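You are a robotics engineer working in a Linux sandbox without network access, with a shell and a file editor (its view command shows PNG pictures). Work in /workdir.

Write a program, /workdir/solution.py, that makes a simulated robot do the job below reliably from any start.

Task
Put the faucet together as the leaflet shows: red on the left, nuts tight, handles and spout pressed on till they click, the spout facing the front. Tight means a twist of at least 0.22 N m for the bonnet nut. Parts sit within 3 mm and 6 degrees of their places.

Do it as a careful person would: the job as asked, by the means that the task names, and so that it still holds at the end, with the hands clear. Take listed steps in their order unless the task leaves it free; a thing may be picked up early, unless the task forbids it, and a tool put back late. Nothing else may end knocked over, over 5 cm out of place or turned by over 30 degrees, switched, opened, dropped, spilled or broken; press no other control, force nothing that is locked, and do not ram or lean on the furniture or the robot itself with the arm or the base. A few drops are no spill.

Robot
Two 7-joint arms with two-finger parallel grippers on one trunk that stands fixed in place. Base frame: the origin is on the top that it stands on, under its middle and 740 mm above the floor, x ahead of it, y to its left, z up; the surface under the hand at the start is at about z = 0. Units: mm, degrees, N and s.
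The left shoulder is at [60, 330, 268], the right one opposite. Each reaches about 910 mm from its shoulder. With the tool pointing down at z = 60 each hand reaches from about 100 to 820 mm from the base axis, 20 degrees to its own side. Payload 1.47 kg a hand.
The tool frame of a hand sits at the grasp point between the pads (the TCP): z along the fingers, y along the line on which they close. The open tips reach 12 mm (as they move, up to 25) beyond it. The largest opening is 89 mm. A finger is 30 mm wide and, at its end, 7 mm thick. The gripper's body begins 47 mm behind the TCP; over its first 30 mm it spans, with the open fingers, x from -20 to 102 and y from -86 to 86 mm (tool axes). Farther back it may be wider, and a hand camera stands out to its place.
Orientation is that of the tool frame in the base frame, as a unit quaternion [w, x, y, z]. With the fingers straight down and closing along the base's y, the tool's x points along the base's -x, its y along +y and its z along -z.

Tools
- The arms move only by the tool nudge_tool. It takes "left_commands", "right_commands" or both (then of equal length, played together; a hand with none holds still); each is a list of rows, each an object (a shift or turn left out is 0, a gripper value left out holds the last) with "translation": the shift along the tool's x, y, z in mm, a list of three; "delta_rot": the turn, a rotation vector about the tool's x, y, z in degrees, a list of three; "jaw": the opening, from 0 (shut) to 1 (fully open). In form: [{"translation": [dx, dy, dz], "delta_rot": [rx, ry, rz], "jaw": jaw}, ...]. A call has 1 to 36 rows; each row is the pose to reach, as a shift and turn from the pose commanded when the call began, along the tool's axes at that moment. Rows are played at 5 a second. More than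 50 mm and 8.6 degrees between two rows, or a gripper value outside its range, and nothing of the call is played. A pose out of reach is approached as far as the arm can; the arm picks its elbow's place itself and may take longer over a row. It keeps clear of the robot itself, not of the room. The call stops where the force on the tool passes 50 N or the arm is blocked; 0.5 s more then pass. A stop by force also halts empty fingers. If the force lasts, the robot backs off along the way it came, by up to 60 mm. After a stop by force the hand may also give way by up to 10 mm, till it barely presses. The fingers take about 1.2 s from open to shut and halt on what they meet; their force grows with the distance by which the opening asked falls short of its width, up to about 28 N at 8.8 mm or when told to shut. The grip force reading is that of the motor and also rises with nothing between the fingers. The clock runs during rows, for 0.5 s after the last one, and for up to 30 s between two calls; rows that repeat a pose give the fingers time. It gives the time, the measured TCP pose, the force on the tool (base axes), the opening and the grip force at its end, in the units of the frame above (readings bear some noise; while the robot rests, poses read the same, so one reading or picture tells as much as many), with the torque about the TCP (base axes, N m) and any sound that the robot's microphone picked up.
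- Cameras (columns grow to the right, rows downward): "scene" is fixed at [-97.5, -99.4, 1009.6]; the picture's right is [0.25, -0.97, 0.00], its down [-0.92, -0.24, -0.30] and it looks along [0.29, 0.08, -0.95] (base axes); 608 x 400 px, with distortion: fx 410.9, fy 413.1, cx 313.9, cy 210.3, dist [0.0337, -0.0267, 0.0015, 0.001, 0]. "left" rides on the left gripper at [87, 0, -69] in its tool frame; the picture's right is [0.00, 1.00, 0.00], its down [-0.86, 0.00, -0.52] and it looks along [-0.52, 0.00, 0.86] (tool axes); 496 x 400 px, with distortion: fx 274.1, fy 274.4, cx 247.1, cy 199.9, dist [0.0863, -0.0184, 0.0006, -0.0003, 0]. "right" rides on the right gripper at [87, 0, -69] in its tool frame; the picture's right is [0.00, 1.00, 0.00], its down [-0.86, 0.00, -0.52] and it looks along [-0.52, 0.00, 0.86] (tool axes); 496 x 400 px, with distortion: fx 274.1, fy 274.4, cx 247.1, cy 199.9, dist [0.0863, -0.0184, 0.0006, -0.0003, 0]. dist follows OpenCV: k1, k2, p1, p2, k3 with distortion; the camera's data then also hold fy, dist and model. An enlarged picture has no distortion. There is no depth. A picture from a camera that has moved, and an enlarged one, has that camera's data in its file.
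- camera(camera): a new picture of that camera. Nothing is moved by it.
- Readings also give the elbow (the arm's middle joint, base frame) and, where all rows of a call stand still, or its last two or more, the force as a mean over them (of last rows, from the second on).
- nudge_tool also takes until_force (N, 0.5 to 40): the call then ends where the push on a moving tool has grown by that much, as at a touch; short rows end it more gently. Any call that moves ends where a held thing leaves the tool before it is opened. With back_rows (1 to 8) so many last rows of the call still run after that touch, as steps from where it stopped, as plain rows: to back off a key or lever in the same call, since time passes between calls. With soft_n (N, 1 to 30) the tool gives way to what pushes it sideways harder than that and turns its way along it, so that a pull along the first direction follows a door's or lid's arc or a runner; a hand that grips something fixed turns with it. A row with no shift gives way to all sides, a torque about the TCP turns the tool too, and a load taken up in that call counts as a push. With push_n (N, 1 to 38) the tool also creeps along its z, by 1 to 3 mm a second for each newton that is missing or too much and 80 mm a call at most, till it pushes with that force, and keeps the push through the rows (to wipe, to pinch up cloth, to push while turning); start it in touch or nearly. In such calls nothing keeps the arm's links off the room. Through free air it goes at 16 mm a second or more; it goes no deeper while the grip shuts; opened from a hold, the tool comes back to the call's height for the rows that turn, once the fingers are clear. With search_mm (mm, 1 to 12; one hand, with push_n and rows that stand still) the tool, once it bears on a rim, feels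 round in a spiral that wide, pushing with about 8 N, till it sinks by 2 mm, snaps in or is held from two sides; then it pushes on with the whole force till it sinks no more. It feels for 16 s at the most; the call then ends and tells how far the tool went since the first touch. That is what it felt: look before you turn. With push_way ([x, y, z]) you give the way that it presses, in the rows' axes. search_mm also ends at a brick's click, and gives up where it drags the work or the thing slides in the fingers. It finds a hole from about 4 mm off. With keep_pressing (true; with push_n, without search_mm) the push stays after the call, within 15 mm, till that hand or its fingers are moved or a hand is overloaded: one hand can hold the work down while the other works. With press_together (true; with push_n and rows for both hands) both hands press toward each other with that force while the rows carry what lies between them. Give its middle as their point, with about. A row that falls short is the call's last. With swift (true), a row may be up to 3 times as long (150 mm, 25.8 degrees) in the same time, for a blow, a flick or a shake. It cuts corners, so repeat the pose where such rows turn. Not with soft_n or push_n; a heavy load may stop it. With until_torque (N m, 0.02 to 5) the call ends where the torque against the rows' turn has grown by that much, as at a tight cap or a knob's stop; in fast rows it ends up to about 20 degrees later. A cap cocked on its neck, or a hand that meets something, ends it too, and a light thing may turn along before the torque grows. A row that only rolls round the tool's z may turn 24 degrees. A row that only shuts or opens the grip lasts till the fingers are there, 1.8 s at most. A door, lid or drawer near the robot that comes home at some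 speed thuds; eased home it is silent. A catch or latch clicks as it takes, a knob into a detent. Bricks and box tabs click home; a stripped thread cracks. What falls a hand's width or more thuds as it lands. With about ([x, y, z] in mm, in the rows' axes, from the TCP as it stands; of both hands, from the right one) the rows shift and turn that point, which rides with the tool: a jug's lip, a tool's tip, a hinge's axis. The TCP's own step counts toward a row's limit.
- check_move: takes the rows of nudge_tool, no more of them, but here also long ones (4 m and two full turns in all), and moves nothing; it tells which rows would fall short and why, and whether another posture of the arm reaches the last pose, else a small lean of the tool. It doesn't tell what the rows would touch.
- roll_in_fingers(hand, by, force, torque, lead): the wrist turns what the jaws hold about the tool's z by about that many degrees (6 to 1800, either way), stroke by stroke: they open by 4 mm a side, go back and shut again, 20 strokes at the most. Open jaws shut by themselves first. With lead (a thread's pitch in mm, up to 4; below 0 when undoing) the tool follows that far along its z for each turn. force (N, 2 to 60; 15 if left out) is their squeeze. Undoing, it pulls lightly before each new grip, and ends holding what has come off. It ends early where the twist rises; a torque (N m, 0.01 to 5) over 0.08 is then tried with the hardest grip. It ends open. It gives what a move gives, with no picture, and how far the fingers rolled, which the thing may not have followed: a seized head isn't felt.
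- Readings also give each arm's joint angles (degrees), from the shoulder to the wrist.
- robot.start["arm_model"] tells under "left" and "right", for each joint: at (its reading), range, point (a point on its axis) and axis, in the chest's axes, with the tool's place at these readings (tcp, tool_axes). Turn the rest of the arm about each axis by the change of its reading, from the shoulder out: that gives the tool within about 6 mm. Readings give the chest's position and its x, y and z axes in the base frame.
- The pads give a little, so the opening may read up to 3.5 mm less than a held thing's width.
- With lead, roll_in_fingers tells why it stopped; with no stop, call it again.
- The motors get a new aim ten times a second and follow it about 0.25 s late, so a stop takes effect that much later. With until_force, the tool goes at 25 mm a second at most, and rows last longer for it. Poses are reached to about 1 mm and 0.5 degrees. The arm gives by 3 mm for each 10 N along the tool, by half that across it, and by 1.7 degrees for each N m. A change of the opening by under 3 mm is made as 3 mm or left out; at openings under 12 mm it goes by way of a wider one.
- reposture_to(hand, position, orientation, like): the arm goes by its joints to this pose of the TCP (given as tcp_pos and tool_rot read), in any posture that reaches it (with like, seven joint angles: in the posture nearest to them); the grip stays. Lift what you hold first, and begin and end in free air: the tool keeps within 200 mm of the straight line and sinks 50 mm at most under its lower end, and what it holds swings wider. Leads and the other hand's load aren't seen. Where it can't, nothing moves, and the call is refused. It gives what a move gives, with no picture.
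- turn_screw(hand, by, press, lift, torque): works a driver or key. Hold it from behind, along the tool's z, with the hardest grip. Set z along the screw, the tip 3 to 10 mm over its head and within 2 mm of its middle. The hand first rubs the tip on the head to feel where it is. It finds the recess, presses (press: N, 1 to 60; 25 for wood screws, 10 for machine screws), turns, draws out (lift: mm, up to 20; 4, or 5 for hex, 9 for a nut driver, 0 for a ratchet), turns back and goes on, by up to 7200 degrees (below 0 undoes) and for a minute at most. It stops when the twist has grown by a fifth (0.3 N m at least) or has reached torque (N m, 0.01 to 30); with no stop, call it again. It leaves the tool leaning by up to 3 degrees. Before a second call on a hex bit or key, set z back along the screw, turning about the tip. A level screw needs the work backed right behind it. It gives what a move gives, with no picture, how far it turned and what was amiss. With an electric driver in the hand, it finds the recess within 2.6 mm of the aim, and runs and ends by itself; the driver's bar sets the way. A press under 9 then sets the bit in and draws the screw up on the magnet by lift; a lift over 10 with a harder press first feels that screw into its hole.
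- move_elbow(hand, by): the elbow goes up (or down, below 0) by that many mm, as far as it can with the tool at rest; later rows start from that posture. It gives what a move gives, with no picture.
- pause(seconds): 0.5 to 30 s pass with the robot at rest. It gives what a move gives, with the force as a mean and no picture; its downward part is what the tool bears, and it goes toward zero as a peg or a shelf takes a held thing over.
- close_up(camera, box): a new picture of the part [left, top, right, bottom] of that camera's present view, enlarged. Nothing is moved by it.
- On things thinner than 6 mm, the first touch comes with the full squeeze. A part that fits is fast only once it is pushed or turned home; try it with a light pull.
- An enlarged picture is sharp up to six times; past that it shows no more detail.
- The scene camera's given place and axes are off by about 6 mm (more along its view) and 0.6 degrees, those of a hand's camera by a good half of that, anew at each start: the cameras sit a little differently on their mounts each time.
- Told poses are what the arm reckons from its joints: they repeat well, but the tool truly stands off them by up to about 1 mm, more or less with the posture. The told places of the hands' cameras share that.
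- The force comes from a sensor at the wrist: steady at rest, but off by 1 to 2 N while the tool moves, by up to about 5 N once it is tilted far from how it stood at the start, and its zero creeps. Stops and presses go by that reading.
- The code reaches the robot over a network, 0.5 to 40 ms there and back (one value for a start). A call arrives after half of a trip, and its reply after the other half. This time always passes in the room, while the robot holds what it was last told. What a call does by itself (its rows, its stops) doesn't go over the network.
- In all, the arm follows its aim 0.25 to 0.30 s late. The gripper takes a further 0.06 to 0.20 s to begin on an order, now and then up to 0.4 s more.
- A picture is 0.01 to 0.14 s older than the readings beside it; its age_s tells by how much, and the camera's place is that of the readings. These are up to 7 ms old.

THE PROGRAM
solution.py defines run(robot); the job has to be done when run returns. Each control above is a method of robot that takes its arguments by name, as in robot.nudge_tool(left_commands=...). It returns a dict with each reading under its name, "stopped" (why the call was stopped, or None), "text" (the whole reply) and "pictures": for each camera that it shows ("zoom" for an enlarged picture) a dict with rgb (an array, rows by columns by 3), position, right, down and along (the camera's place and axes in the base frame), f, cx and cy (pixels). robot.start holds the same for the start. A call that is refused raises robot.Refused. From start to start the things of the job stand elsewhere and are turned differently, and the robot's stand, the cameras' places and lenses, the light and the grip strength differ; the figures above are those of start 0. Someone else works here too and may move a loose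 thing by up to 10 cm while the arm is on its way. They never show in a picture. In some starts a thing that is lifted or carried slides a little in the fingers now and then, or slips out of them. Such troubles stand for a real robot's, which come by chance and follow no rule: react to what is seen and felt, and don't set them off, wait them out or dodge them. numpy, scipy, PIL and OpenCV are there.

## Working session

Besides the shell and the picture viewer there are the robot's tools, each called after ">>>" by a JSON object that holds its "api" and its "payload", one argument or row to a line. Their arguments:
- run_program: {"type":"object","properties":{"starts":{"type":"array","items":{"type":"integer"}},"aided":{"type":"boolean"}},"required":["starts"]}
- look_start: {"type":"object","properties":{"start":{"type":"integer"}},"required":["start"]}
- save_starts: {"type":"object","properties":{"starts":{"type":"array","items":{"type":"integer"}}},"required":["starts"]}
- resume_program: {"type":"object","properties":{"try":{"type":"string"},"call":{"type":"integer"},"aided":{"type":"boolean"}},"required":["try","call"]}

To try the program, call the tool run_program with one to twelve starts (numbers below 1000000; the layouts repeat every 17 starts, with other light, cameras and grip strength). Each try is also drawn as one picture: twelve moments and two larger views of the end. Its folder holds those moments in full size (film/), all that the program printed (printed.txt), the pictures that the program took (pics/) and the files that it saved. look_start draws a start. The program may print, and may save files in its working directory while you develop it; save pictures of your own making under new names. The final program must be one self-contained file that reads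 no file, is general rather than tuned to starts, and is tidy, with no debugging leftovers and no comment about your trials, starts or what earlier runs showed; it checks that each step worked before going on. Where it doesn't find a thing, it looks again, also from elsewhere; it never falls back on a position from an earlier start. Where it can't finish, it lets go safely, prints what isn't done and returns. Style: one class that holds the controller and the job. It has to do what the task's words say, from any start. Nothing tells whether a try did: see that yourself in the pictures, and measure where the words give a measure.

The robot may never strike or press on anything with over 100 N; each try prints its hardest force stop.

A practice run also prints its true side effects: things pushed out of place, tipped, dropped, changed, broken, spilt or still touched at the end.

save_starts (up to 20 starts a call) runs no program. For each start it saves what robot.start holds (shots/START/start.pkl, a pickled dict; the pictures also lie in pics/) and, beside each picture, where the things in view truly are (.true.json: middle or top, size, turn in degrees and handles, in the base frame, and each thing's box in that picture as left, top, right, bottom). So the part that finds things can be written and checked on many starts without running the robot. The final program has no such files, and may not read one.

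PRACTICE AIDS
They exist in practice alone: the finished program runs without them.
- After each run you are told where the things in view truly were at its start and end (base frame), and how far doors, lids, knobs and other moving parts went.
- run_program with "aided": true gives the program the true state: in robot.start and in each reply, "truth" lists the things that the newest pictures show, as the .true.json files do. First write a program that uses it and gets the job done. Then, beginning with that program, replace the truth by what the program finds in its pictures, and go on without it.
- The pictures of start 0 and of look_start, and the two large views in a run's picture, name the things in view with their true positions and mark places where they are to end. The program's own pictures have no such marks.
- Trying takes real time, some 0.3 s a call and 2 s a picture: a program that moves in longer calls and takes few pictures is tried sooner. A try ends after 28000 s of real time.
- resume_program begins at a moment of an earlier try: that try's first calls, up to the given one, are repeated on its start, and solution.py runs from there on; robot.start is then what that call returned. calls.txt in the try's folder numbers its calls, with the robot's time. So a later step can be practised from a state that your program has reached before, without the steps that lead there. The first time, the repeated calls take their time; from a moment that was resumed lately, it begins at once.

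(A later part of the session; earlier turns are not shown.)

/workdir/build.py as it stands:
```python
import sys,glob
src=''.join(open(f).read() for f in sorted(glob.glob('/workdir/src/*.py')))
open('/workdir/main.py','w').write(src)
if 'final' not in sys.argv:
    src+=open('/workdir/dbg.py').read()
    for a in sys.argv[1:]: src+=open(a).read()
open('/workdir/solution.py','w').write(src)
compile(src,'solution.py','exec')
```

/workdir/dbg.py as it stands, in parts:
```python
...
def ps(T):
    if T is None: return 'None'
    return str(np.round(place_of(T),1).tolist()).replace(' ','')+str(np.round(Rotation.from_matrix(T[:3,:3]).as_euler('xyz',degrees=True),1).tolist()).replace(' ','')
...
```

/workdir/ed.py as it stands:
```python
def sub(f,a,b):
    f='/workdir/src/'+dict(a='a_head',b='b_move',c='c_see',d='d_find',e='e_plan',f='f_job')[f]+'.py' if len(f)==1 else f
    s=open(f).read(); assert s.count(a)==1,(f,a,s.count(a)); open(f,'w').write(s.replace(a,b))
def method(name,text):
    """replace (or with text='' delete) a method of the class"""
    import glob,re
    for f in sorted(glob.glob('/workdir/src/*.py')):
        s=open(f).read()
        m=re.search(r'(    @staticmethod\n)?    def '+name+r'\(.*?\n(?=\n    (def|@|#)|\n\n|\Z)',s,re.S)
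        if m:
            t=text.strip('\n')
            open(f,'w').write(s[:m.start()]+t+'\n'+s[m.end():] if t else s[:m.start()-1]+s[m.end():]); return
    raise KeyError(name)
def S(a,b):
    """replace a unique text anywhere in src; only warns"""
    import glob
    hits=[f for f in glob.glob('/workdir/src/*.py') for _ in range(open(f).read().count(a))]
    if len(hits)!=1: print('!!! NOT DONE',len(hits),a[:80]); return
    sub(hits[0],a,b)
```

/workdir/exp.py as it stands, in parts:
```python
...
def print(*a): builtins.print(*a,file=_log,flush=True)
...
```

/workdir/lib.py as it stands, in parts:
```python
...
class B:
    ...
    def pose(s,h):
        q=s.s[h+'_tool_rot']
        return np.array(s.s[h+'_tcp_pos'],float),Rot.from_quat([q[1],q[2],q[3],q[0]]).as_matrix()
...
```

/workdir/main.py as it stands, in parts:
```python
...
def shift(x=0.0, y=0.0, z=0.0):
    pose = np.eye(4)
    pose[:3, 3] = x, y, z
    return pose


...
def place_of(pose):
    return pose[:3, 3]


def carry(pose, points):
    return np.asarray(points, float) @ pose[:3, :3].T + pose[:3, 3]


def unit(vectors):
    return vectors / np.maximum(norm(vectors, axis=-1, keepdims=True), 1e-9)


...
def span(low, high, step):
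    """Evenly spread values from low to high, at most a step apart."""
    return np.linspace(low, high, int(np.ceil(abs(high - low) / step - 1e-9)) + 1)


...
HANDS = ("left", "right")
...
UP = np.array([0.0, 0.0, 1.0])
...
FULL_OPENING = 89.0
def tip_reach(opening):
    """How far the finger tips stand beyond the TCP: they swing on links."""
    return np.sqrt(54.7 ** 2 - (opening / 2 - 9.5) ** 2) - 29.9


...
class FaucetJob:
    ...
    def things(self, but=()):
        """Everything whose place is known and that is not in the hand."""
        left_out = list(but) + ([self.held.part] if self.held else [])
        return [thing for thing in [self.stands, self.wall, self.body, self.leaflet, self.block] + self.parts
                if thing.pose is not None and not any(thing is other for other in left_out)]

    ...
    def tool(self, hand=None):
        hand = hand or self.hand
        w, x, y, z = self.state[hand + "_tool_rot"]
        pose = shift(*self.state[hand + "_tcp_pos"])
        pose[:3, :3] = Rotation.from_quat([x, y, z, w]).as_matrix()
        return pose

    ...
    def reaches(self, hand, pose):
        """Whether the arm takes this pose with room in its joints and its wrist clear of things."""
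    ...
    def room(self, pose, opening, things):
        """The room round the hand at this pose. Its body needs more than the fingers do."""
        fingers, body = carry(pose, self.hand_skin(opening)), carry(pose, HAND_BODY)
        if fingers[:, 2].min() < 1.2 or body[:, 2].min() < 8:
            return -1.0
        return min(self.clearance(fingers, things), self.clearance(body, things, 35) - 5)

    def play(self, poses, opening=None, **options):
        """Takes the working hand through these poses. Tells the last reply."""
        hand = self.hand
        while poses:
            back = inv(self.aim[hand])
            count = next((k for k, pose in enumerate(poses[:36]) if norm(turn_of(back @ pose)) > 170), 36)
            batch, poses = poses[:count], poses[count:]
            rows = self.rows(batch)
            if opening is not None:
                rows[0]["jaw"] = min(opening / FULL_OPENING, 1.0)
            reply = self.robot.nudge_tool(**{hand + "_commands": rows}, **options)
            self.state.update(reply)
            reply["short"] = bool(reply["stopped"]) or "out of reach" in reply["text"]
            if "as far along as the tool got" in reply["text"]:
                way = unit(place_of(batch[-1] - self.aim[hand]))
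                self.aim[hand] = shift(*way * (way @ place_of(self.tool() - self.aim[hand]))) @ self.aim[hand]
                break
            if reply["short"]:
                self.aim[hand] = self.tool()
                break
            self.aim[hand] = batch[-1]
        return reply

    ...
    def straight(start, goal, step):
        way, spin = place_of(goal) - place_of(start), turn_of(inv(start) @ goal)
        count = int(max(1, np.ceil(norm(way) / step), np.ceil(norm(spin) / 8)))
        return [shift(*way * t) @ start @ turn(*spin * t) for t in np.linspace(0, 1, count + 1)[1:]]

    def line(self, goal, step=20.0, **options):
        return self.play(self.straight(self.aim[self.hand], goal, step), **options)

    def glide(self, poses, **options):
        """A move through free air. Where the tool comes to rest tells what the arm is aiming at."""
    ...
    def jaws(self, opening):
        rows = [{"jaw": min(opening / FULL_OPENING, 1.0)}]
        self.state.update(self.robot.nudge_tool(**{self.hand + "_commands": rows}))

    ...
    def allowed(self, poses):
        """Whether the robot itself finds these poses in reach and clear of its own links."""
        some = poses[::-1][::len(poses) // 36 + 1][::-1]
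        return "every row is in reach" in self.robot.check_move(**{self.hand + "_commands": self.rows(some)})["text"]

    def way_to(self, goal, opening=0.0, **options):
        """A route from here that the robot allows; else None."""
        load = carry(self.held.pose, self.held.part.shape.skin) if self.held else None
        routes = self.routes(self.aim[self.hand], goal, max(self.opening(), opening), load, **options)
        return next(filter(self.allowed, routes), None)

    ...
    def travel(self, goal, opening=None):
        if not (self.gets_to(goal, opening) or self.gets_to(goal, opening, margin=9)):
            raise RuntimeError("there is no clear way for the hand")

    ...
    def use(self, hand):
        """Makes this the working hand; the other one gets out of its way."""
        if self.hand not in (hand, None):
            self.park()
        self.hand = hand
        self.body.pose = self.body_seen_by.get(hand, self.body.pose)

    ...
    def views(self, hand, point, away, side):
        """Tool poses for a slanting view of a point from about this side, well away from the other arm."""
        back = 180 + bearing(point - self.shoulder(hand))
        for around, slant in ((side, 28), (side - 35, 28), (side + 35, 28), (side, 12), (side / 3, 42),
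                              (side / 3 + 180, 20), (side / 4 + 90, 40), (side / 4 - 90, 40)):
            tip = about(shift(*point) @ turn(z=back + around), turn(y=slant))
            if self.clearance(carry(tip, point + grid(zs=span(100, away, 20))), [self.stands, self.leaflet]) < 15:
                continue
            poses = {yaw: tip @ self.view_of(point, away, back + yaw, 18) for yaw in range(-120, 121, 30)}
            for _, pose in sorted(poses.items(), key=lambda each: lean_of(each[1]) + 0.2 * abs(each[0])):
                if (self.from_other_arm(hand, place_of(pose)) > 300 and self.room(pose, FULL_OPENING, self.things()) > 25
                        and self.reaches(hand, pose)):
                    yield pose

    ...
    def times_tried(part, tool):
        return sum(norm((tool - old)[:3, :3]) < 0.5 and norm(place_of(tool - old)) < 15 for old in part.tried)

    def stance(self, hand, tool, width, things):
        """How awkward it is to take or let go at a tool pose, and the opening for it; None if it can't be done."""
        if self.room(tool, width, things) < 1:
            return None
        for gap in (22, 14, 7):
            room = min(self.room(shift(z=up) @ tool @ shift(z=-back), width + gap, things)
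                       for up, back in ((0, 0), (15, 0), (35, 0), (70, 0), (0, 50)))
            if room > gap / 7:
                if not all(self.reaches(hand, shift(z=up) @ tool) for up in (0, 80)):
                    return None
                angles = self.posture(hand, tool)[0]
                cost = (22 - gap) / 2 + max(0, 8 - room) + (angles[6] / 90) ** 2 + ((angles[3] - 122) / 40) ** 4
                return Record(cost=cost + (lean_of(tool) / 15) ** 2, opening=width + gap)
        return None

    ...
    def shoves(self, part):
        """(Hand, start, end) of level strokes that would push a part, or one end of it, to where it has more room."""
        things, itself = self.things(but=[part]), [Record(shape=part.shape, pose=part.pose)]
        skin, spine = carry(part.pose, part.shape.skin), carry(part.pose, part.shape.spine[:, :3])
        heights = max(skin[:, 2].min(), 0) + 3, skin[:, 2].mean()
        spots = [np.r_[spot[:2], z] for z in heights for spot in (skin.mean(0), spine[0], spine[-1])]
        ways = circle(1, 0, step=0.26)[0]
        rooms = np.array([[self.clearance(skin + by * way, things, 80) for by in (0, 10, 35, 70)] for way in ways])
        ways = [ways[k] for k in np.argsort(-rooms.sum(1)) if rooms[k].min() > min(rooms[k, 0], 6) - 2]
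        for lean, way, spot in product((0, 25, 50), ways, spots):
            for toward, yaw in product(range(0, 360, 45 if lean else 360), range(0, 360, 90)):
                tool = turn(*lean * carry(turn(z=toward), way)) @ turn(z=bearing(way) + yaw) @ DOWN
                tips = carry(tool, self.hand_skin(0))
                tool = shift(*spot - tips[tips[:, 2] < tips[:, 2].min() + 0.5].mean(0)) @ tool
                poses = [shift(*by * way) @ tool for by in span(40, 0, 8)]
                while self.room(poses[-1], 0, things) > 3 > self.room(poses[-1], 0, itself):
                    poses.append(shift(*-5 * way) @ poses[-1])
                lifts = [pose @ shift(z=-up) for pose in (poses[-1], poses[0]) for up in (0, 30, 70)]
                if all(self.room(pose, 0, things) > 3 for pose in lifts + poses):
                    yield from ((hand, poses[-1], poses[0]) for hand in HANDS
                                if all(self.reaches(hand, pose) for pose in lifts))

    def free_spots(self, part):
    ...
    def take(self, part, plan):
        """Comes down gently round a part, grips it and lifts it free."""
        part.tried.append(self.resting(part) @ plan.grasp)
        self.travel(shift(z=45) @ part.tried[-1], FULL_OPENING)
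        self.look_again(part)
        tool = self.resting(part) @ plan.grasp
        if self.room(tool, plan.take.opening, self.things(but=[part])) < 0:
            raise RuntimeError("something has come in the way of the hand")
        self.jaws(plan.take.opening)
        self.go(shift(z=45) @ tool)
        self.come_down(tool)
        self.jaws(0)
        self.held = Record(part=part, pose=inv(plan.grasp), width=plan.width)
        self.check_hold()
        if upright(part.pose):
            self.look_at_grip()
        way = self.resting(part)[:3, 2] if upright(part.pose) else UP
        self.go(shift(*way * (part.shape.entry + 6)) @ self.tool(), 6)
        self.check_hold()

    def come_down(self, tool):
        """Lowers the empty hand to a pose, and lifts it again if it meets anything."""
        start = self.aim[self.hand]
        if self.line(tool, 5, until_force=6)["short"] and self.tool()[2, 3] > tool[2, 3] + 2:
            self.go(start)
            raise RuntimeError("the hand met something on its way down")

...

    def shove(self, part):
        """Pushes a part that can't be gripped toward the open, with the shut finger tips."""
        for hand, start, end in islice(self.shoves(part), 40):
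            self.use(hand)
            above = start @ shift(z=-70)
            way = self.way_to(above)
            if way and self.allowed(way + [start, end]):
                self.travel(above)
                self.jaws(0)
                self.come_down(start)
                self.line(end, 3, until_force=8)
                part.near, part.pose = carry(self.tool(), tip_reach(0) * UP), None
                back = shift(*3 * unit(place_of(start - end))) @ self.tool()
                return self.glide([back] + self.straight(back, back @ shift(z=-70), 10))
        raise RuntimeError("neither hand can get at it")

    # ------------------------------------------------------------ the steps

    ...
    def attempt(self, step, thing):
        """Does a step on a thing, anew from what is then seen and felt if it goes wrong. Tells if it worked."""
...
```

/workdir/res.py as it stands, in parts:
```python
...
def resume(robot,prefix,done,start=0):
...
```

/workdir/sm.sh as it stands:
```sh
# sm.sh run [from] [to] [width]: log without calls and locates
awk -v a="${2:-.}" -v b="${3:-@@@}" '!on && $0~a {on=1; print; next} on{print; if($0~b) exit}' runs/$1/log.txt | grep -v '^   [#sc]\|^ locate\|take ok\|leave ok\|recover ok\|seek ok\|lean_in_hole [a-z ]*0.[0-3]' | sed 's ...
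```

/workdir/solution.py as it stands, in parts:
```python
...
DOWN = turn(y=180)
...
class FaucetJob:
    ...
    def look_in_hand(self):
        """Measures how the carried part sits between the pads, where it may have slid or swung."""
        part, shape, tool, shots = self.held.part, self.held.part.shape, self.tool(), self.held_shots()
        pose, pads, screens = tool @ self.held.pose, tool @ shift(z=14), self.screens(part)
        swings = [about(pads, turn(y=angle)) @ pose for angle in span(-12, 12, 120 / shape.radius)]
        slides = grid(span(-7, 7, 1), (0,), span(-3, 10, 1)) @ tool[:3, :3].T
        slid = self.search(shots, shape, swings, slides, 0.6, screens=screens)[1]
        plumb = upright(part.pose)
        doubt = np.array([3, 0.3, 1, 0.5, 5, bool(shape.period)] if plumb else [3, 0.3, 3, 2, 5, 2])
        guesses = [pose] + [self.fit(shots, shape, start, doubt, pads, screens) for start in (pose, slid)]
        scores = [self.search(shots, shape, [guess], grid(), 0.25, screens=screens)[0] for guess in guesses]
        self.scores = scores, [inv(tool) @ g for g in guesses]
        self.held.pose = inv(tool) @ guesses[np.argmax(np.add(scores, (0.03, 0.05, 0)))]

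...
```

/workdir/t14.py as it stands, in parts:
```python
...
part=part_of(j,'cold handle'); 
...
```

View /workdir/v/m.png

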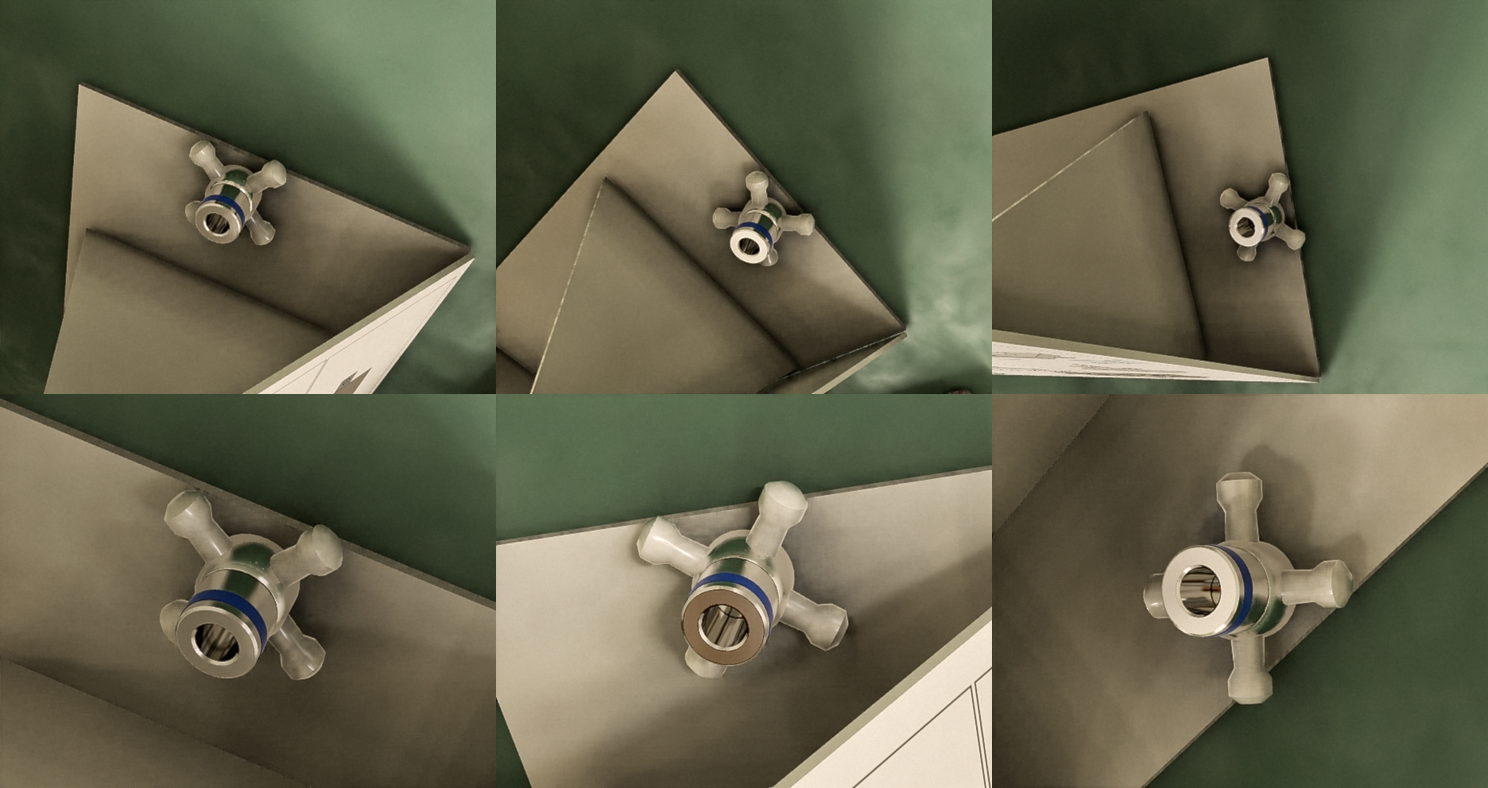

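```bash
cd /workdir && cp -r src src_028 && cat > e2.py <<'E'
from ed import *
S('''    def play(self, poses, opening=None, **options):''','''    def overhung(self, pose, opening):
        """Whether the leaflet's sheet is in the hand's way straight down to this pose."""
        sheet = [thing for thing in self.things() if thing is self.leaflet]
        return any(self.room(shift(z=up) @ pose, opening, sheet) < 8 for up in np.arange(30, 310 - pose[2, 3], 15))

    def play(self, poses, opening=None, **options):''')
S('''                if not all(self.reaches(hand, shift(z=up) @ tool) for up in (0, 80)):
''','''                if not all(self.reaches(hand, shift(z=up) @ tool) for up in (0, 80)) or self.overhung(tool, width + gap):
''')
S('''                        and self.reaches(hand, pose)):
                    yield pose''','''                        and self.reaches(hand, pose) and not self.overhung(pose, FULL_OPENING)):
                    yield pose''')
S('''        self.travel(shift(z=45) @ part.tried[-1], FULL_OPENING)
''','''        above = shift(z=45) @ part.tried[-1]
        narrow = self.room(above, FULL_OPENING, self.things(but=[part])) < 4 or self.overhung(above, FULL_OPENING)
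        self.travel(above, plan.take.opening if narrow else FULL_OPENING)
''')
S('''                lifts = [pose @ shift(z=-up) for pose in (poses[-1], poses[0]) for up in (0, 30, 70)]
                if all(self.room(pose, 0, things) > 3 for pose in lifts + poses):
                    yield from ((hand, poses[-1], poses[0]) for hand in HANDS
                                if all(self.reaches(hand, pose) for pose in lifts))
''','''                start, end, back = poses[-1], poses[0], shift(z=-70 - 2 * lean)
                lifts = [pose @ shift(z=z) for pose in (start, end) for z in span(0, back[2, 3], 25)]
                if (all(self.room(pose, 0, things) > 3 for pose in lifts + poses) and not self.times_tried(part, start)
                        and not any(self.overhung(pose @ back, 0) for pose in (start, end))):
                    yield from ((hand, start, end, back) for hand in HANDS
                                if all(self.reaches(hand, pose) for pose in lifts))
''')
S('''"""(Hand, start, end) of level strokes that would push a part, or one end of it, to where it has more room."""''',
  '''"""(Hand, start, end, step back) of level strokes that would push a part, or one end of it, into the open."""''')
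method('shove','''
    def shove(self, part):
        """Pushes a part that can't be gripped toward the open, with the shut finger tips."""
        for hand, start, end, back in islice(self.shoves(part), 40):
            self.use(hand)
            way = self.way_to(start @ back)
            if way and self.allowed(way + [start, end]):
                part.tried.append(start)
                self.jaws(0)
                self.travel(start @ back)
                self.come_down(start)
                self.line(end, 3, until_force=8)
                part.near, part.pose = carry(self.tool(), tip_reach(0) * UP), None
                free = shift(*3 * unit(place_of(start - end))) @ self.tool()
                return self.glide([free] + self.straight(free, free @ back, 10))
        raise RuntimeError("neither hand can get at it")
''')
E
python3 e2.py; cat t14.py; cat res.py; cat dbg.py
```

```text
from oh import *
from t7 import why
j=job(8)
shots=[load(f'runs/027_start59/s{k}',j) for k in (171,173,204)]
j.leaflet.pose=P([570.2,58.6,0],[0,0,1])@shift(-96)
part=part_of(j,'cold handle'); 
part.pose=P([586.7,-133.9,33.2],[-178.3,0.5,-34.7]); part.near=place_of(part.pose)
t=time.time()
print([(h,ps(a@DOWN),ps(b@DOWN)) for h,a,b in islice(j.shoves(part),3)],time.time()-t)

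# resume support: rebuild the state from a saved shot
def resume(robot,prefix,done,start=0):
    import glob
    d=pickle.load(open(glob.glob('/workdir/'+prefix+'*.pkl')[0],'rb'))
    st=pickle.load(open(f'/workdir/{prefix.rsplit("/",1)[0]}/start.pkl','rb')) if start is None else pickle.load(open(f'/workdir/shots/{start}/start.pkl','rb'))
    spy=Spy(robot); now=dict(robot.start); spy.start=st
    j=FaucetJob(spy); j.state.update(now); j.state.update(robot.pause(seconds=0.5))
    j.aim={h:j.tool(h) for h in HANDS}; j.lens=d['lens']; j.gains=d.get('gains',j.gains); j.hand=d['hand']
    for t in [j.body,j.leaflet,j.block]+j.parts: t.pose=d['world'][t.name]
    j.bench=d.get('bench',place_of(j.body.pose)+[[-420,-640,0],[410,640,0]]); j.wall.pose=shift(j.bench[1,0])
    j.body_seen_by=d.get('seen_by',{})
    for p in j.parts[:done]: p.placed=p.done=p.clicked=True
    return j

# ======== debug hooks
import pickle, time, traceback
from PIL import Image
np.set_printoptions(precision=2,suppress=True,linewidth=200)
_t0=time.time(); CAP=2000
_log=open('log.txt','w'); _n=[0]; _calls=[0]; _truth={}
def log(*a): print(*a,file=_log,flush=True)
def ps(T):
    if T is None: return 'None'
    return str(np.round(place_of(T),1).tolist()).replace(' ','')+str(np.round(Rotation.from_matrix(T[:3,:3]).as_euler('xyz',degrees=True),1).tolist()).replace(' ','')
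class Spy:
    def __init__(s,r): s._r=r; s.start=r.start; s.Refused=r.Refused
    def __getattr__(s,n):
        f=getattr(s._r,n)
        def g(**kw):
            _calls[0]+=1
            if _calls[0]>CAP: raise KeyError('time cap')
            r=f(**kw)
            if r.get('truth') and r.get('pictures'): _truth['t']=r['truth']
            h=kw.get('hand') or ('left' if 'left_commands' in kw else 'right')
            if n=='check_move':
                if 'every' not in r['text']: log('   check',h,r['text'][:170])
            elif 't' in r and n not in('close_up','camera'):
                w,x,y,z=r[h+'_tool_rot']; T=shift(*r[h+'_tcp_pos']); T[:3,:3]=Rotation.from_quat([x,y,z,w]).as_matrix()
                extra=[l[:150] for l in r['text'].split('\n') if not l.startswith(('left_','right_','t:','chest','stopped')) and 'joints allow' not in l]
                o={k:v for k,v in kw.items() if not k.endswith('commands') and k not in('hand','position','orientation','like')}
                log(f"   #{_calls[0]} {r['t']} {h[0]} {n[:5]}{len(kw.get(h+'_commands',[]))} {o or ''} {ps(T@DOWN)} F{r[h+'_force']} o{r[h+'_opening']} g{r[h+'_gripper_force']} j{[round(a) for a in r[h+'_joint angles']]} {(r['stopped'] or '')[:90]} {extra or ''}".replace(', ',','))
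            return r
        return g
_shoot=FaucetJob.shoot
def shoot(self,*a,**k):
    import sys
    s=_shoot(self,*a,**k); _n[0]+=1
    fr=sys._getframe(1); tag=fr.f_code.co_name; p=fr.f_locals.get('part')
    if tag in('look_at','<listcomp>'): tag=fr.f_back.f_code.co_name; p=fr.f_back.f_locals.get('part')
    name=f"s{_n[0]:03d}_{tag.strip('<>')}"+('_'+p.name.replace(' ','_') if p is not None else '')
    Image.fromarray(s.rgb).save(name+'.png',compress_level=3)
    d={k:v for k,v in vars(s).items() if k not in('rgb','layers','fingers')}
    d.update(gains=dict(self.gains),seen_by=self.body_seen_by,truth=_truth.pop('t',None),lens={h:v.copy() for h,v in self.lens.items()},call=_calls[0],bench=self.bench,world={t.name:t.pose for t in [self.body,self.leaflet,self.block]+self.parts},held=self.held and (self.held.part.name,self.held.pose))
    pickle.dump(d,open(name+'.pkl','wb')); s.name=name; s.truth=d['truth']
    log('   shot',name)
    return s
FaucetJob.shoot=shoot

def _wrap(name,after):
    f=getattr(FaucetJob,name,None)
    if f is None: return
    def g(self,*a,**k):
        t=time.time()
        try: r=f(self,*a,**k)
        except RuntimeError as e: log(f' !{name}: {e}'); raise
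        m=after(self,r,*a,**k)
        if m is not None: log(f' {name}',m,f'({time.time()-t:.1f}s)')
        return r
    setattr(FaucetJob,name,g)
def world(s): return ''.join(f'\n     {t.name} {ps(t.pose)}' for t in [s.body,s.leaflet,s.block]+s.parts)
_wrap('calibrate',lambda s,r:f'{s.hand} {s.lens[s.hand]*[1,1,1,1,1,1,100]} {ps(s.body.pose)}')
_wrap('locate',lambda s,r,shots,part,pose,*a,**k:f'{part.name} {r[0]:.2f} {ps(r[1])} from {ps(pose)}' if r[0]>0.5 or not a or a[0]!=24 else None)
_wrap('survey',lambda s,r,_:str(s.bench.ravel())+world(s))
_wrap('choose',lambda s,r,part,plans:r and f'{part.name} {r.hand} take {ps(s.resting(part)@r.grasp@DOWN)} {r.take.cost:.1f} o{r.take.opening} leave {ps(r.goal@r.grasp@DOWN)} {r.leave.cost:.1f} o{r.leave.opening} drop {r.drop}' or 'none')
_wrap('look_at_grip',lambda s,r,**k:f'{s.held.part.name} {ps(DOWN@s.held.pose)}')
_wrap('look_in_hand',lambda s,r,**k:f'{s.held.part.name} {ps(DOWN@s.held.pose)} '+' '.join(f'{a:.2f}{ps(DOWN@g)}' for a,g in zip(*s.scores)))
_wrap('measure',lambda s,r,part,home,*a:f'{part.name} {ps(inv(home)@part.pose) if part.pose is not None else None}')
_wrap('lean_in_hole',lambda s,r,shots,part,pose:f'{part.name} {r[0]:.2f} {ps(r[1])} from {ps(pose)}')
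_wrap('look_at_goal',lambda s,r,g,b:f'{(r-g)[0,3]:.2f} {(r-g)[1,3]:.2f}')
_wrap('sink',lambda s,r,tool,*a:f'short {r:.1f} off {(s.tool()-tool)[:2,3]}')
_wrap('fallen_pose',lambda s,r,shots,part,spot:f'{part.name} {spot} {r[0]:.2f} {ps(r[1])}')
for _k in('install','take','leave','seek','stand_up','tighten','press_home','recover'): _wrap(_k,lambda s,r,*a,**k:'ok')
def run(robot):
    pickle.dump(dict(robot.start),open('start.pkl','wb'))
    j=FaucetJob(Spy(robot))
    try: j.run()
    except Exception: log(traceback.format_exc()); print('CRASH',traceback.format_exc().strip().split('\n')[-1][:150])
```

```bash
cd /workdir && sed -i 's/for h,a,b in islice/for h,a,b,c in islice/' t14.py && timeout 550 python3 t14.py
```

```text
[('right', '[612.1,-109.5,37.5][-40.1,32.8,-132.3]', '[574.6,-174.5,37.5][-40.1,32.8,-132.3]'), ('right', '[612.1,-109.5,37.5][40.1,-32.8,47.7]', '[574.6,-174.5,37.5][40.1,-32.8,47.7]'), ('right', '[611.8,-110.2,37.5][-40.1,32.8,-132.3]', '[574.3,-175.1,37.5][-40.1,32.8,-132.3]')] 17.309233903884888
```

```bash
cd /workdir && sed -n 138,152p runs/028_start59/log.txt | cut -c1-170; tail -60 runs/028_start59/calls.txt | head -14 | cut -c1-120
```

```text
   shot s090_find_on_things_cold_handle
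   #157 1438.8 r nudge11  [537.1,-238.6,226.0][-19.6,-17.1,110.6] F[0.9,0.3,0.4] o88.8 g0.0 j[-19,-6,22,129,33,47,54]  
   shot s091_examine_cold_handle
   #160 1441.2 r nudge9  [529.8,-169.7,245.9][-11.4,-7.6,79.2] F[1.2,0.2,0.4] o88.8 g0.0 j[-18,-6,35,124,6,48,116]  
   #161 1442.0 r move_0 {'by': 150} [529.7,-169.8,245.8][-11.4,-7.6,79.2] F[0.9,0.3,0.5] o88.8 g0.0 j[-18,-6,35,124,6,48,116]  ['right hand out of reach,approached as far
   shot s092_examine_cold_handle
   #164 1448.3 r nudge28  [632.8,-251.5,219.9][-29.0,15.8,-138.0] F[0.8,0.0,0.8] o88.8 g0.1 j[-31,34,37,82,12,78,-47]  
   #165 1449.3 r move_0 {'by': 150} [632.8,-251.4,220.3][-29.0,15.8,-138.0] F[0.8,0.1,0.4] o88.8 g0.0 j[-25,32,28,82,17,78,-50]  ['right hand out of reach,approached as f
   shot s093_examine_cold_handle
 locate cold handle 0.70 [586.5,-133.7,33.2][179.1,0.3,-125.7] from [586.4,-133.8,33.2][179.4,0.5,-125.9] (0.2s)
 locate cold handle 0.70 [586.5,-133.7,33.2][179.1,0.3,-125.7] from [586.4,-133.8,33.2][179.4,0.5,-125.9] (0.2s)
 locate cold handle 0.70 [586.5,-133.7,33.2][179.1,0.3,-125.7] from [586.4,-133.8,33.2][179.4,0.5,-125.8] (0.2s)
 fallen_pose cold handle [ 585.55 -133.16   10.1 ] 0.70 [586.5,-133.7,33.2][179.1,0.3,-125.7] (22.4s)
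 seek ok (469.6s)
 choose none (0.4s)
820 1449.3 s close_up
821 1479.3 s check_move
822 1479.3 s check_move
823 1479.4 s check_move
824 1482.3 s nudge_tool
825 1483.3 s move_elbow
826 1485.4 s nudge_tool
827 1486.5 s nudge_tool
828 1487.4 s nudge_tool
829 1487.4 s check_move
830 1490.2 s nudge_tool
831 1520.2 s check_move
832 1520.2 s check_move
833 1520.2 s check_move
```

```bash
cd /workdir && cp runs/027_start59/start.pkl runs/028_start59/ && cat > x1.py <<'E'
def run(robot):
    j=resume(robot,'runs/028_start59/s093',8,None)
    part=j.parts[8]; part.pose=shift(586.5,-133.7,33.2); part.pose[:3,:3]=Rotation.from_euler('xyz',[179.1,0.3,-125.7],degrees=True).as_matrix()
    print(j.attempt(j.install,part),ps(part.pose))
    j.attempt(j.withdraw,j.stands)
E
python3 build.py res.py x1.py
```

```text
(no output)
```

>>> {"api": "resume_program", "payload": {
  "try": "028_start59",
  "call": 820,
  "aided": true
}}

```text
start 59: the program ran to its end; ended at 2481 s after 509 calls; force stops 0; side effects: none; picture: runs/029_start59/film.png
truly, at the start (base frame, mm): hot cartridge middle [366.0, 144.0, 28.0], turned 145.0 degrees; trim bell middle [295.0, 14.0, 18.0], turned 59.0 degrees; cold cartridge middle [196.0, -19.0, 28.0], turned -109.0 degrees; trim bell middle [445.0, -487.0, 18.0], turned 32.0 degrees; spout collar middle [273.0, -94.0, 12.0], turned -175.0 degrees; lift rod middle [205.0, 239.0, 66.0], turned -86.0 degrees; bonnet nut middle [195.0, -112.0, 7.0], turned -97.0 degrees; hot handle middle [399.0, -392.0, 16.0], turned -70.0 degrees; bonnet nut middle [374.0, -234.0, 7.0], turned -80.0 degrees; cold handle middle [539.0, -252.0, 16.0], turned -98.0 degrees; faucet spout middle [235.0, 133.0, 84.0], turned -86.0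 degrees; leaflet middle [568.0, 58.0, 133.0], turned -88.0 degrees; drilled block middle [237.0, 173.0, 14.0], turned -86.0 degrees
truly, at the end (base frame, mm): trim bell middle [371.0, 2.0, 62.0], turned 179.0 degrees; trim bell middle [371.0, -101.0, 62.0], turned 106.0 degrees; spout collar middle [363.0, -49.0, 56.0], turned 173.0 degrees; lift rod middle [205.0, 239.0, 66.0], turned -86.0 degrees; hot handle middle [370.0, 1.0, 101.0], turned 91.0 degrees; cold handle middle [370.0, -101.0, 101.0], turned 0.0 degrees; faucet spout middle [235.0, 133.0, 84.0], turned -86.0 degrees
cold handle: a move ended early: stopped in row 25 (right hand): the held thing left the tool; the commanded pose is now the measured one
True [368.9,-101.1,86.0][0.0,0.0,-0.1]
```

```bash
cd /workdir && sh sm.sh 029_start59 . @@@ 200 | head -80
```

```text
 choose none (0.4s)
 choose none (1.0s)
 choose none (0.4s)
 choose none (16.2s)
 stand_up ok (74.1s)
 fallen_pose cold handle [174. 124.   8.] 0.00 None (23.2s)
 fallen_pose cold handle [198. 104.  56.] 0.00 None (22.5s)
 fallen_pose cold handle [202.  72.  72.] 0.17 [196.9,101.9,34.1][41.3,33.4,-8.5] (20.5s)
 fallen_pose cold handle [ 585.62 -137.16   10.1 ] 0.70 [587.6,-138.5,32.6][-179.9,0.9,-26.4] (21.2s)
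 choose none (0.4s)
 choose none (1.2s)
 choose none (0.4s)
 choose none (16.7s)
 stand_up ok (77.1s)
 fallen_pose cold handle [ 526. -184.    8.] 0.68 [543.5,-185.9,30.8][-179,0.1,-12.5] (20.5s)
 choose none (0.4s)
 choose cold handle right take [547.6,-199.1,40.8][0.6,51,-72] 14.1 o42.9 leave [504.6,-405.8,35.4][19.3,-38.4,-120.3] 8.2 o42.9 drop 0 (19.7s)
 look_in_hand cold handle [-3.2,-0,-14.4][137.5,-21.9,69.4] 0.40 0.42 0.78 (1.0s)
 sink short 0.5 off [-0.18  0.3 ] (9.3s)
 stand_up ok (56.2s)
 fallen_pose cold handle [ 510. -436.   24.] 0.70 [514.8,-421,8.3][51.3,37.8,-66.1] (21.3s)
 choose cold handle right take [498.8,-440,30.8][0.2,20.4,-129.8] 3.3 o66 leave [501.1,-438.6,32.7][0,-40,99] 8.4 o66 drop 0 (20.6s)
 !leave: a move ended early: ROW25 the held thing left the tool
 !stand_up: a move ended early: ROW25 the held thing left the tool
 !install: a move ended early: ROW25 the held thing left the tool
 fallen_pose cold handle [ 470. -356.    8.] 0.75 [482,-352,31.3][179.5,0.4,-148.7] (19.0s)
 choose none (0.4s)
 choose cold handle right take [489,-353.8,40.1][-0.8,-40.1,166.8] 7.4 o42.9 leave [472.5,-533.9,29.4][0,50,-108] 14.0 o42.9 drop 0 (19.5s)
 look_in_hand cold handle [0.3,-0.1,-12.4][-149.2,26.4,53] 0.61 0.61 0.56 (0.9s)
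 sink short 0.8 off [ 0.53 -0.38] (9.0s)
 stand_up ok (51.1s)
 fallen_pose cold handle [ 470. -508.   24.] 0.64 [464.4,-523.7,8.1][51.5,38.5,115.5] (21.7s)
 choose cold handle right take [479.8,-504,29.2][0.4,-20.8,-128.6] 2.2 o66 leave [479,-484.7,32.1][0,40,99] 10.7 o66 drop 0 (21.2s)
 look_in_hand cold handle [15.9,-0.6,-29][30.6,26.2,-127.7] 0.74 0.83 0.83 (0.9s)
 sink short 0.8 off [-0.01 -0.14] (9.2s)
 stand_up ok (54.1s)
 fallen_pose cold handle [ 480.14 -489.87   24.  ] 0.74 [479.5,-490.1,-1.3][0.6,-0.2,53.9] (22.3s)
 choose cold handle right take [479.5,-490.2,34.3][0,-0,143.9] 0.0 o77.6 leave [368.9,-101.1,121.6][0,0,179.9] 1.5 o77.6 drop 0 (13.4s)
 look_at_grip cold handle [-0.4,-0.4,-35.5][0,0,-90] (0.6s)
 look_in_hand cold handle [-2.2,-0.5,-34.6][-1.5,0.2,-89.8] 0.78 0.81 0.80 (0.9s)
 look_at_goal -0.60 -0.45 (1.2s)
 sink short 15.0 off [ 0.02 -0.17] (3.0s)
 sink short 15.1 off [0.32 0.37] (2.5s)
 sink short 14.9 off [ 0.46 -0.22] (2.2s)
 look_in_hand cold handle [-1.9,-0.2,-34.8][-1.3,0.2,-89.8] 0.79 0.80 0.81 (1.0s)
 sink short 14.1 off [ 0.37 -0.47] (3.0s)
 sink short 14.1 off [0.78 0.34] (2.6s)
 sink short 0.2 off [-0.27  0.39] (8.0s)
 measure cold handle [-0.2,-0.6,0.7][0,0,0.3] (7.3s)
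 press_home ok (28.9s)
 measure cold handle [-0.1,-0.2,-0.5][0,0,0.4] (7.6s)
 install ok (410.6s)
```

```bash
cd /workdir && cat src/c_see.py
```

```text
    # ------------------------------------------------------------ pictures

    @staticmethod
    def told_pose(picture):
        pose = shift(*picture["position"])
        axes = np.transpose([picture["right"], picture["down"], picture["along"]])
        pose[:3, :3] = Rotation.from_matrix(axes).as_matrix()
        return pose

    def shoot(self, points=None, margin=0.0):
        """An undistorted picture from the working hand: of these points, or of all that it sees."""
        hand, first = self.hand, self.robot.start["pictures"][self.hand]
        size = np.array(first["rgb"].shape[1::-1], float)
        middle, half = size / 2, size / 2
        if points is not None:
            whole = Record(hand=hand, pose=self.tool() @ self.mount[hand], f=first["f"],
                           centre=np.array([first["cx"], first["cy"]]))
            pixels, depth = self.project(whole, np.reshape(points, (-1, 3)))
            reach = np.ptp(pixels, axis=0) / 2 + margin * first["f"] / depth.mean()
            half = size * np.clip((reach / size).max(), 1 / 12, 1 / 2)
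            middle = np.clip((pixels.min(0) + pixels.max(0)) / 2, half, size - half)
        corners = [int(round(value)) for value in np.r_[middle - half, middle + half]]
        picture = self.robot.close_up(camera=hand, box=corners)["pictures"]["zoom"]
        return Record(hand=hand, pose=self.told_pose(picture), f=picture["f"],
                      centre=np.array([picture["cx"], picture["cy"]]), rgb=np.asarray(picture["rgb"], np.uint8),
                      tool=self.tool(), opening=self.opening(), layers={})

    def eye(self, shot):
        """Where the camera truly was, by its calibration."""
        lens = self.lens[shot.hand]
        return shot.pose @ shift(*lens[:3]) @ turn(*lens[3:6])

    def project(self, shot, points):
        local = carry(inv(self.eye(shot)), points)
        depth = np.maximum(local[..., 2], 1.0)
        return local[..., :2] / depth[..., None] * shot.f * (1 + self.lens[shot.hand][6]) + shot.centre, depth

    def point_at(self, shot, pixels, z):
        """Where the rays through pixels meet a height."""
        flat = (np.asarray(pixels, float) - shot.centre) / (shot.f * (1 + self.lens[shot.hand][6]))
        eye = self.eye(shot)
        rays = np.concatenate([flat, np.ones_like(flat[..., :1])], -1) @ eye[:3, :3].T
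        return place_of(eye) + rays * (z - eye[2, 3]) / np.minimum(rays[..., 2:], -1e-3)

    def layer(self, shot, name):
        """A picture made from a shot: a colour's mask, or by a number the grain at that blur."""
        if name not in shot.layers:
            if isinstance(name, str):
                shot.layers.update(self.colours(shot.rgb, self.gains[shot.hand]))
            else:
                shot.layers[name] = self.grain(shot.rgb, name)
        return shot.layers[name]

    @staticmethod
    def colours(rgb, gains):
        """Masks of the colours that matter. The gains undo the camera's cast; the green mat tells the brightness."""
        smooth = cv2.GaussianBlur(rgb.astype(np.float32), (0, 0), 0.7)
        even = np.minimum(smooth * gains / 255, gains.min()).astype(np.float32)
        hue, strength, light = cv2.split(cv2.cvtColor(even, cv2.COLOR_RGB2HSV))
        green = (hue > 90) & (hue < 180) & ((strength > 0.14) | (even[..., 1] - even[..., 0] > 0.04))
        level = np.median(light[green]) if green.mean() > 0.05 else 0.4
        dark = light < 0.45 * level
        yellow = (hue > 22) & (hue < 68)
        masks = {"red": ((hue < 12) | (hue > 335)) & (strength > np.interp(light, (0.2, 0.8), (0.4, 0.15))),
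                 "blue": (hue > 205) & (hue < 245) & (strength > np.interp(light, (0.2, 0.8), (0.4, 0.2))),
                 "brass": yellow & (hue > 33) & (strength > np.interp(light, (0.45, 0.95), (0.55, 0.3))),
                 "wood": yellow & (strength > 0.12) & (strength < 0.5) & (light > level),
                 "white": (strength < np.where(yellow, 0.14, 0.22)) & (light > 0.9 * level) & ~green}
        masks = {name: mask & (light > 0.1) for name, mask in masks.items()}
        masks.update(mat=green & ~dark, odd=~green | dark, plain=~green & (strength < 0.4), dark=light < 0.7 * level)
        return {"smooth": smooth, **{name: mask.astype(np.float32) for name, mask in masks.items()}}

    @staticmethod
    def grain(rgb, blur):
        """Which way the edges run at each pixel, as the cosine and sine of twice their normal's angle."""
        smooth = cv2.GaussianBlur(np.sqrt(rgb.astype(np.float32) + 8), (0, 0), blur)
        dx, dy = (cv2.Sobel(smooth, -1, *way, scale=blur / 8) for way in ((1, 0), (0, 1)))
        xx, yy, xy = ((a * b).sum(2) for a, b in ((dx, dx), (dy, dy), (dx, dy)))
        return np.dstack([xx - yy, 2 * xy]) / (xx + yy + 0.05)[..., None]

    @staticmethod
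    def sample(picture, pixels):
        """A picture's values at rows of pixels; 0 outside it."""
        return cv2.remap(picture, np.clip(pixels, -9, 9999).astype(np.float32), None, cv2.INTER_LINEAR)

    # ------------------------------------------------------------ models in pictures

    def in_sight(self, shot, shape, pose, points, screens):
        """Which points of a model are hidden neither by itself, by other things nor by the fingers."""
        if not hasattr(shot, "fingers"):
            shot.fingers = Record(shape=make_shape(boxes=finger_boxes(shot.opening)[:6] + [PALM]), pose=shot.tool)
        points = carry(pose, points)
        rays = place_of(self.eye(shot)) - points
        steps = np.minimum(np.geomspace(3, 220, 32) - 2.3, norm(rays, axis=1)[:, None])
        trail = points[:, None] + unit(rays)[:, None] * steps[..., None]
        hidden = np.zeros(trail.shape[:2], bool)
        for thing, skin in [(Record(shape=shape, pose=pose), -0.25), (shot.fingers, 0.5)] + [(s, -0.25) for s in screens]:
            near = norm(trail - carry(thing.pose, thing.shape.middle), axis=2) < thing.shape.radius
            hidden[near] |= distance(thing.shape, thing.pose, trail[near]) < skin
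        return ~hidden.any(1)

    def outline(self, shot, shape, pose, screens):
        """The model's points that lie on an edge in this shot, and the edges' normals in the picture."""
        middle, axis, radius = shape.spine[:, :3], shape.spine[:, 3:6], shape.spine[:, 6:]
        across = np.cross(axis, carry(inv(pose), place_of(self.eye(shot))) - middle)
        lean = np.minimum(radius / np.maximum(norm(across, axis=1, keepdims=True), 1e-6), 1)
        side, front = unit(across) * np.sqrt(1 - lean ** 2), np.cross(unit(across), axis) * lean
        points = np.vstack([shape.edge_points, middle + radius * (front + side), middle + radius * (front - side)])
        ways = np.vstack([shape.edge_ways, axis, axis])
        pixels, depth = self.project(shot, carry(pose, points))
        runs = self.project(shot, carry(pose, points + 0.1 * ways))[0] - pixels
        keep = self.in_sight(shot, shape, pose, points, screens) & (norm(runs, axis=1) * depth > 0.025 * shot.f)
        return points[keep], unit(runs[keep])[:, ::-1] * (1, -1)

    def likeness(self, shot, shape, pose, offsets, blur, screens=(), open_hole=False):
        """How well the model agrees with a shot in edges and colours, from 0 to 1, at each offset.

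        An offset is a shift, or a shift and a small turn about the model's middle.
        """
        def values(name, points):
            moved = carry(pose, points) + offsets[:, None, :3]
            if offsets.shape[1] > 3:
                moved += np.cross(np.radians(offsets[:, None, 3:]), (points - shape.middle) @ pose[:3, :3].T)
            return self.sample(self.layer(shot, name), self.project(shot, moved)[0])

        scores, shares = [], []
        points, normals = self.outline(shot, shape, pose, screens)
        if len(points):
            scale = shot.f / self.project(shot, carry(pose, shape.middle))[1]
            doubled = np.c_[normals[:, 0] ** 2 - normals[:, 1] ** 2, 2 * normals[:, 0] * normals[:, 1]]
            found = values(max(1, int(round(blur * scale))), points)
            scores.append((found * doubled).sum((1, 2)) / max(len(points), 20))
        marks = dict(shape.marks)
        if open_hole and hasattr(shape, "hole"):
            marks["dark"] = circle(*shape.hole, step=3)[0]
        if upright(pose) and hasattr(shape, "mirror"):
            marks["plain"] = shape.mirror
        for colour, points in marks.items():
            points = points[self.in_sight(shot, shape, pose, points, screens)]
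            if len(points) > 3:
                shares.append(values(colour, points).mean(1))
        if shares:
            scores.append((np.mean(shares, 0) + np.min(shares, 0)) / 2)
        if not scores:
            return np.zeros(len(offsets))
        return np.prod(np.maximum(scores, 0), 0) ** (1 / len(scores))

    def search(self, shots, shape, poses, offsets, blur, **options):
        """The best of these poses, each moved by each offset: (likeness, pose)."""
        best = (-1.0, None)
        for pose in poses:
            scores = np.mean([self.likeness(shot, shape, pose, offsets, blur, **options) for shot in shots], 0)
            if scores.max() > best[0]:
                best = (scores.max(), shift(*offsets[scores.argmax()]) @ pose)
        return best

    def polish(self, shots, shape, pose, screens):
        """Climbs to the likeliest pose nearby with ever finer samples, past stray edges that would hold a fit."""
        dice, spread = np.random.default_rng(0), 9 * np.eye(6)
        for blur in (1.6, 1.3, 1.0, 0.8, 0.6, 0.5, 0.4):
            middle, skin = carry(pose, shape.middle), carry(pose, shape.skin)
            samples = dice.multivariate_normal(np.zeros(6), spread, 900)
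            moves = samples * np.repeat([1, np.degrees(1.5 / shape.radius)], 3)
            scores = np.mean([self.likeness(shot, shape, pose, moves, blur, screens) for shot in shots], 0)
            heights = skin[:, 2] + moves[:, 2:3] + np.cross(np.radians(moves[:, None, 3:]), skin - middle)[..., 2]
            best = (scores + 0.02 * np.minimum(heights.min(1) + 1, 0)).argsort()[-40:]
            move = moves[best].mean(0)
            pose = shift(*middle + move[:3]) @ turn(*move[3:]) @ shift(*-middle) @ pose
            spread = samples[best].T @ samples[best] / len(best)
        return pose

    def match(self, shot, shape, pose, reach, screens):
        """Pairs the outline with the picture's edges within a reach: (points, pixels, normals)."""
        points, normals = self.outline(shot, shape, pose, screens)
        pixels, depth = self.project(shot, carry(pose, points))
        if not len(points):
            return points, pixels, normals
        reach = max(2.0, np.ceil(reach * shot.f / depth.mean()))
        steps = span(-reach - 1, reach + 1, 0.5)
        across = self.sample(self.layer(shot, "smooth"), pixels[:, None] + steps[:, None] * normals[:, None])
        rise, steps = norm(across[:, 2:] - across[:, :-2], axis=2), steps[2:-2]
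        before, here, after = rise[:, :-2], rise[:, 1:-1], rise[:, 2:]
        peaks = np.where((here >= before) & (here > after) & (here > 4), np.sqrt(here), 0)
        at = np.arange(len(points)), (peaks * np.exp(-0.7 * (steps / reach) ** 2)).argmax(1)
        offset = steps[at[1]] + 0.25 * (before - after)[at] / np.minimum((before - 2 * here + after)[at], -1e-3)
        inside = ((pixels > reach + 2) & (pixels < np.array(shot.rgb.shape[1::-1]) - reach - 3)).all(1)
        keep = inside & (peaks[at] > 0)
        return points[keep], (pixels + offset[:, None] * normals)[keep], normals[keep]

    def misfit(self, shots, pairs, pose, slack):
        """Distances in pixels between outline and edges, scaled so that stray ones count little."""
        off = np.concatenate([((self.project(shot, carry(pose, points))[0] - pixels) * normals).sum(1)
                              for shot, (points, pixels, normals) in zip(shots, pairs)])
        return 0.7 * slack * np.sign(off) * np.sqrt(np.log1p((off / slack) ** 2))

    def fit(self, shots, shape, pose, doubt, frame=None, screens=(), reaches=(2.0, 1.0, 0.5)):
        """Fits the model's outline to the edges. Doubt: how far it may shift and turn in a frame."""
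        frame = shift(*place_of(pose)) if frame is None else frame
        local = inv(frame) @ pose

        def moved(x):
            return frame @ shift(*(x * doubt)[:3]) @ turn(*(x * doubt)[3:]) @ local

        x = np.zeros(6)
        for reach in reaches:
            pairs = [self.match(shot, shape, moved(x), reach, screens) for shot in shots]
            x = least_squares(lambda x: np.r_[self.misfit(shots, pairs, moved(x), 1.2 * reach), x], x, max_nfev=12).x
        return moved(x)
```

```bash
cd /workdir && python3 - <<'E'
from ed import *
S('''        self.scores = scores, [inv(tool) @ g for g in guesses]
''','')
sub('/workdir/dbg.py',''' '+' '.join(f'{a:.2f}{ps(DOWN@g)}' for a,g in zip(*s.scores)))''',"')")
E
python3 build.py final && awk 'length>120{print FILENAME": "FNR": "length": "$0}' solution.py; python3 -m pyflakes solution.py 2>&1 | head; python3 - <<'E'
import ast,re
s=open('/workdir/solution.py').read()
t=ast.parse(s)
names=[n.name for n in ast.walk(t) if isinstance(n,(ast.FunctionDef,))]+[x.id for n in t.body if isinstance(n,ast.Assign) for g in n.targets for x in ast.walk(g) if isinstance(x,ast.Name)]
for n in names:
    if len(re.findall(r'\b'+n+r'\b',s))<2: print('unused',n)
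for f in ast.walk(t):
    if isinstance(f,ast.FunctionDef):
        st={x.id for x in ast.walk(f) if isinstance(x,ast.Name) and isinstance(x.ctx,ast.Store)}|{a.arg for a in f.args.args}
        ld={x.id for x in ast.walk(f) if isinstance(x,ast.Name) and isinstance(x.ctx,ast.Load)}
        if st-ld-{'_','self'}: print(f.name,st-ld-{'_','self'})
E
```

```text
solution.py: 232: 121:     """For each way in which a part can be rolled at this tilt, its poses all round, with its key piece at the origin."""
solution.py: 287: 122: STEM_EDGES = [circle(8.05, z, step=1) for z in (6.2, 8.2, 12.2, 14.2)] + [circle(17, 23), circle(17, 26), circle(9, 33.5)]
solution.py: 756: 122:         for thing, skin in [(Record(shape=shape, pose=pose), -0.25), (shot.fingers, 0.5)] + [(s, -0.25) for s in screens]:
solution.py: 1107: 121:                 if (self.from_other_arm(hand, place_of(pose)) > 300 and self.room(pose, FULL_OPENING, self.things()) > 25
solution.py: 1118: 124:             if any(self.gets_to(view, FULL_OPENING) for view in islice(self.views(self.hand, point, away, side), 0, 24, 2)):
solution.py: 1166: 121:         tilts = list(shape.rests) + [tilt for tilt in range(0, 181, 30) if min(abs(np.subtract(shape.rests, tilt))) > 12]
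solution.py: 1181: 122:         """Looks for a part where its colours don't give it away: on the faucet body, the block and the leaflet's foot."""
solution.py: 1281: 121:                 if not all(self.reaches(hand, shift(z=up) @ tool) for up in (0, 80)) or self.overhung(tool, width + gap):
solution.py: 1298: 123:                  if min(self.room(shift(z=up) @ pose @ grasp, width + gap, itself) for up, gap in ((0, 3), (20, 14))) > 0.5
solution.py: 1374: 121:         merit = np.minimum(room - part.shape.radius, 80) - 0.08 * norm(spots - part.near, axis=1) - 0.15 * abs(out - 450)
solution.py: 1405: 121:             self.note_block(self.fit([wide], BLOCK, self.search([wide], BLOCK, yaws, square(15, 1.5), 1.5)[1], STANDING))
solution.py: 1583: 121:             plan = self.choose(part, (plan for plan in islice(self.plans(part, grasps, goals), 60) if plan.cost < limit))
solution.py: 1641: 125:             if all(self.clearance(carry(pose, HAND_BODY), things) > 12 and self.reaches(self.hand, pose) for pose in turned):
python3.13: No module named pyflakes
unused __init__
```

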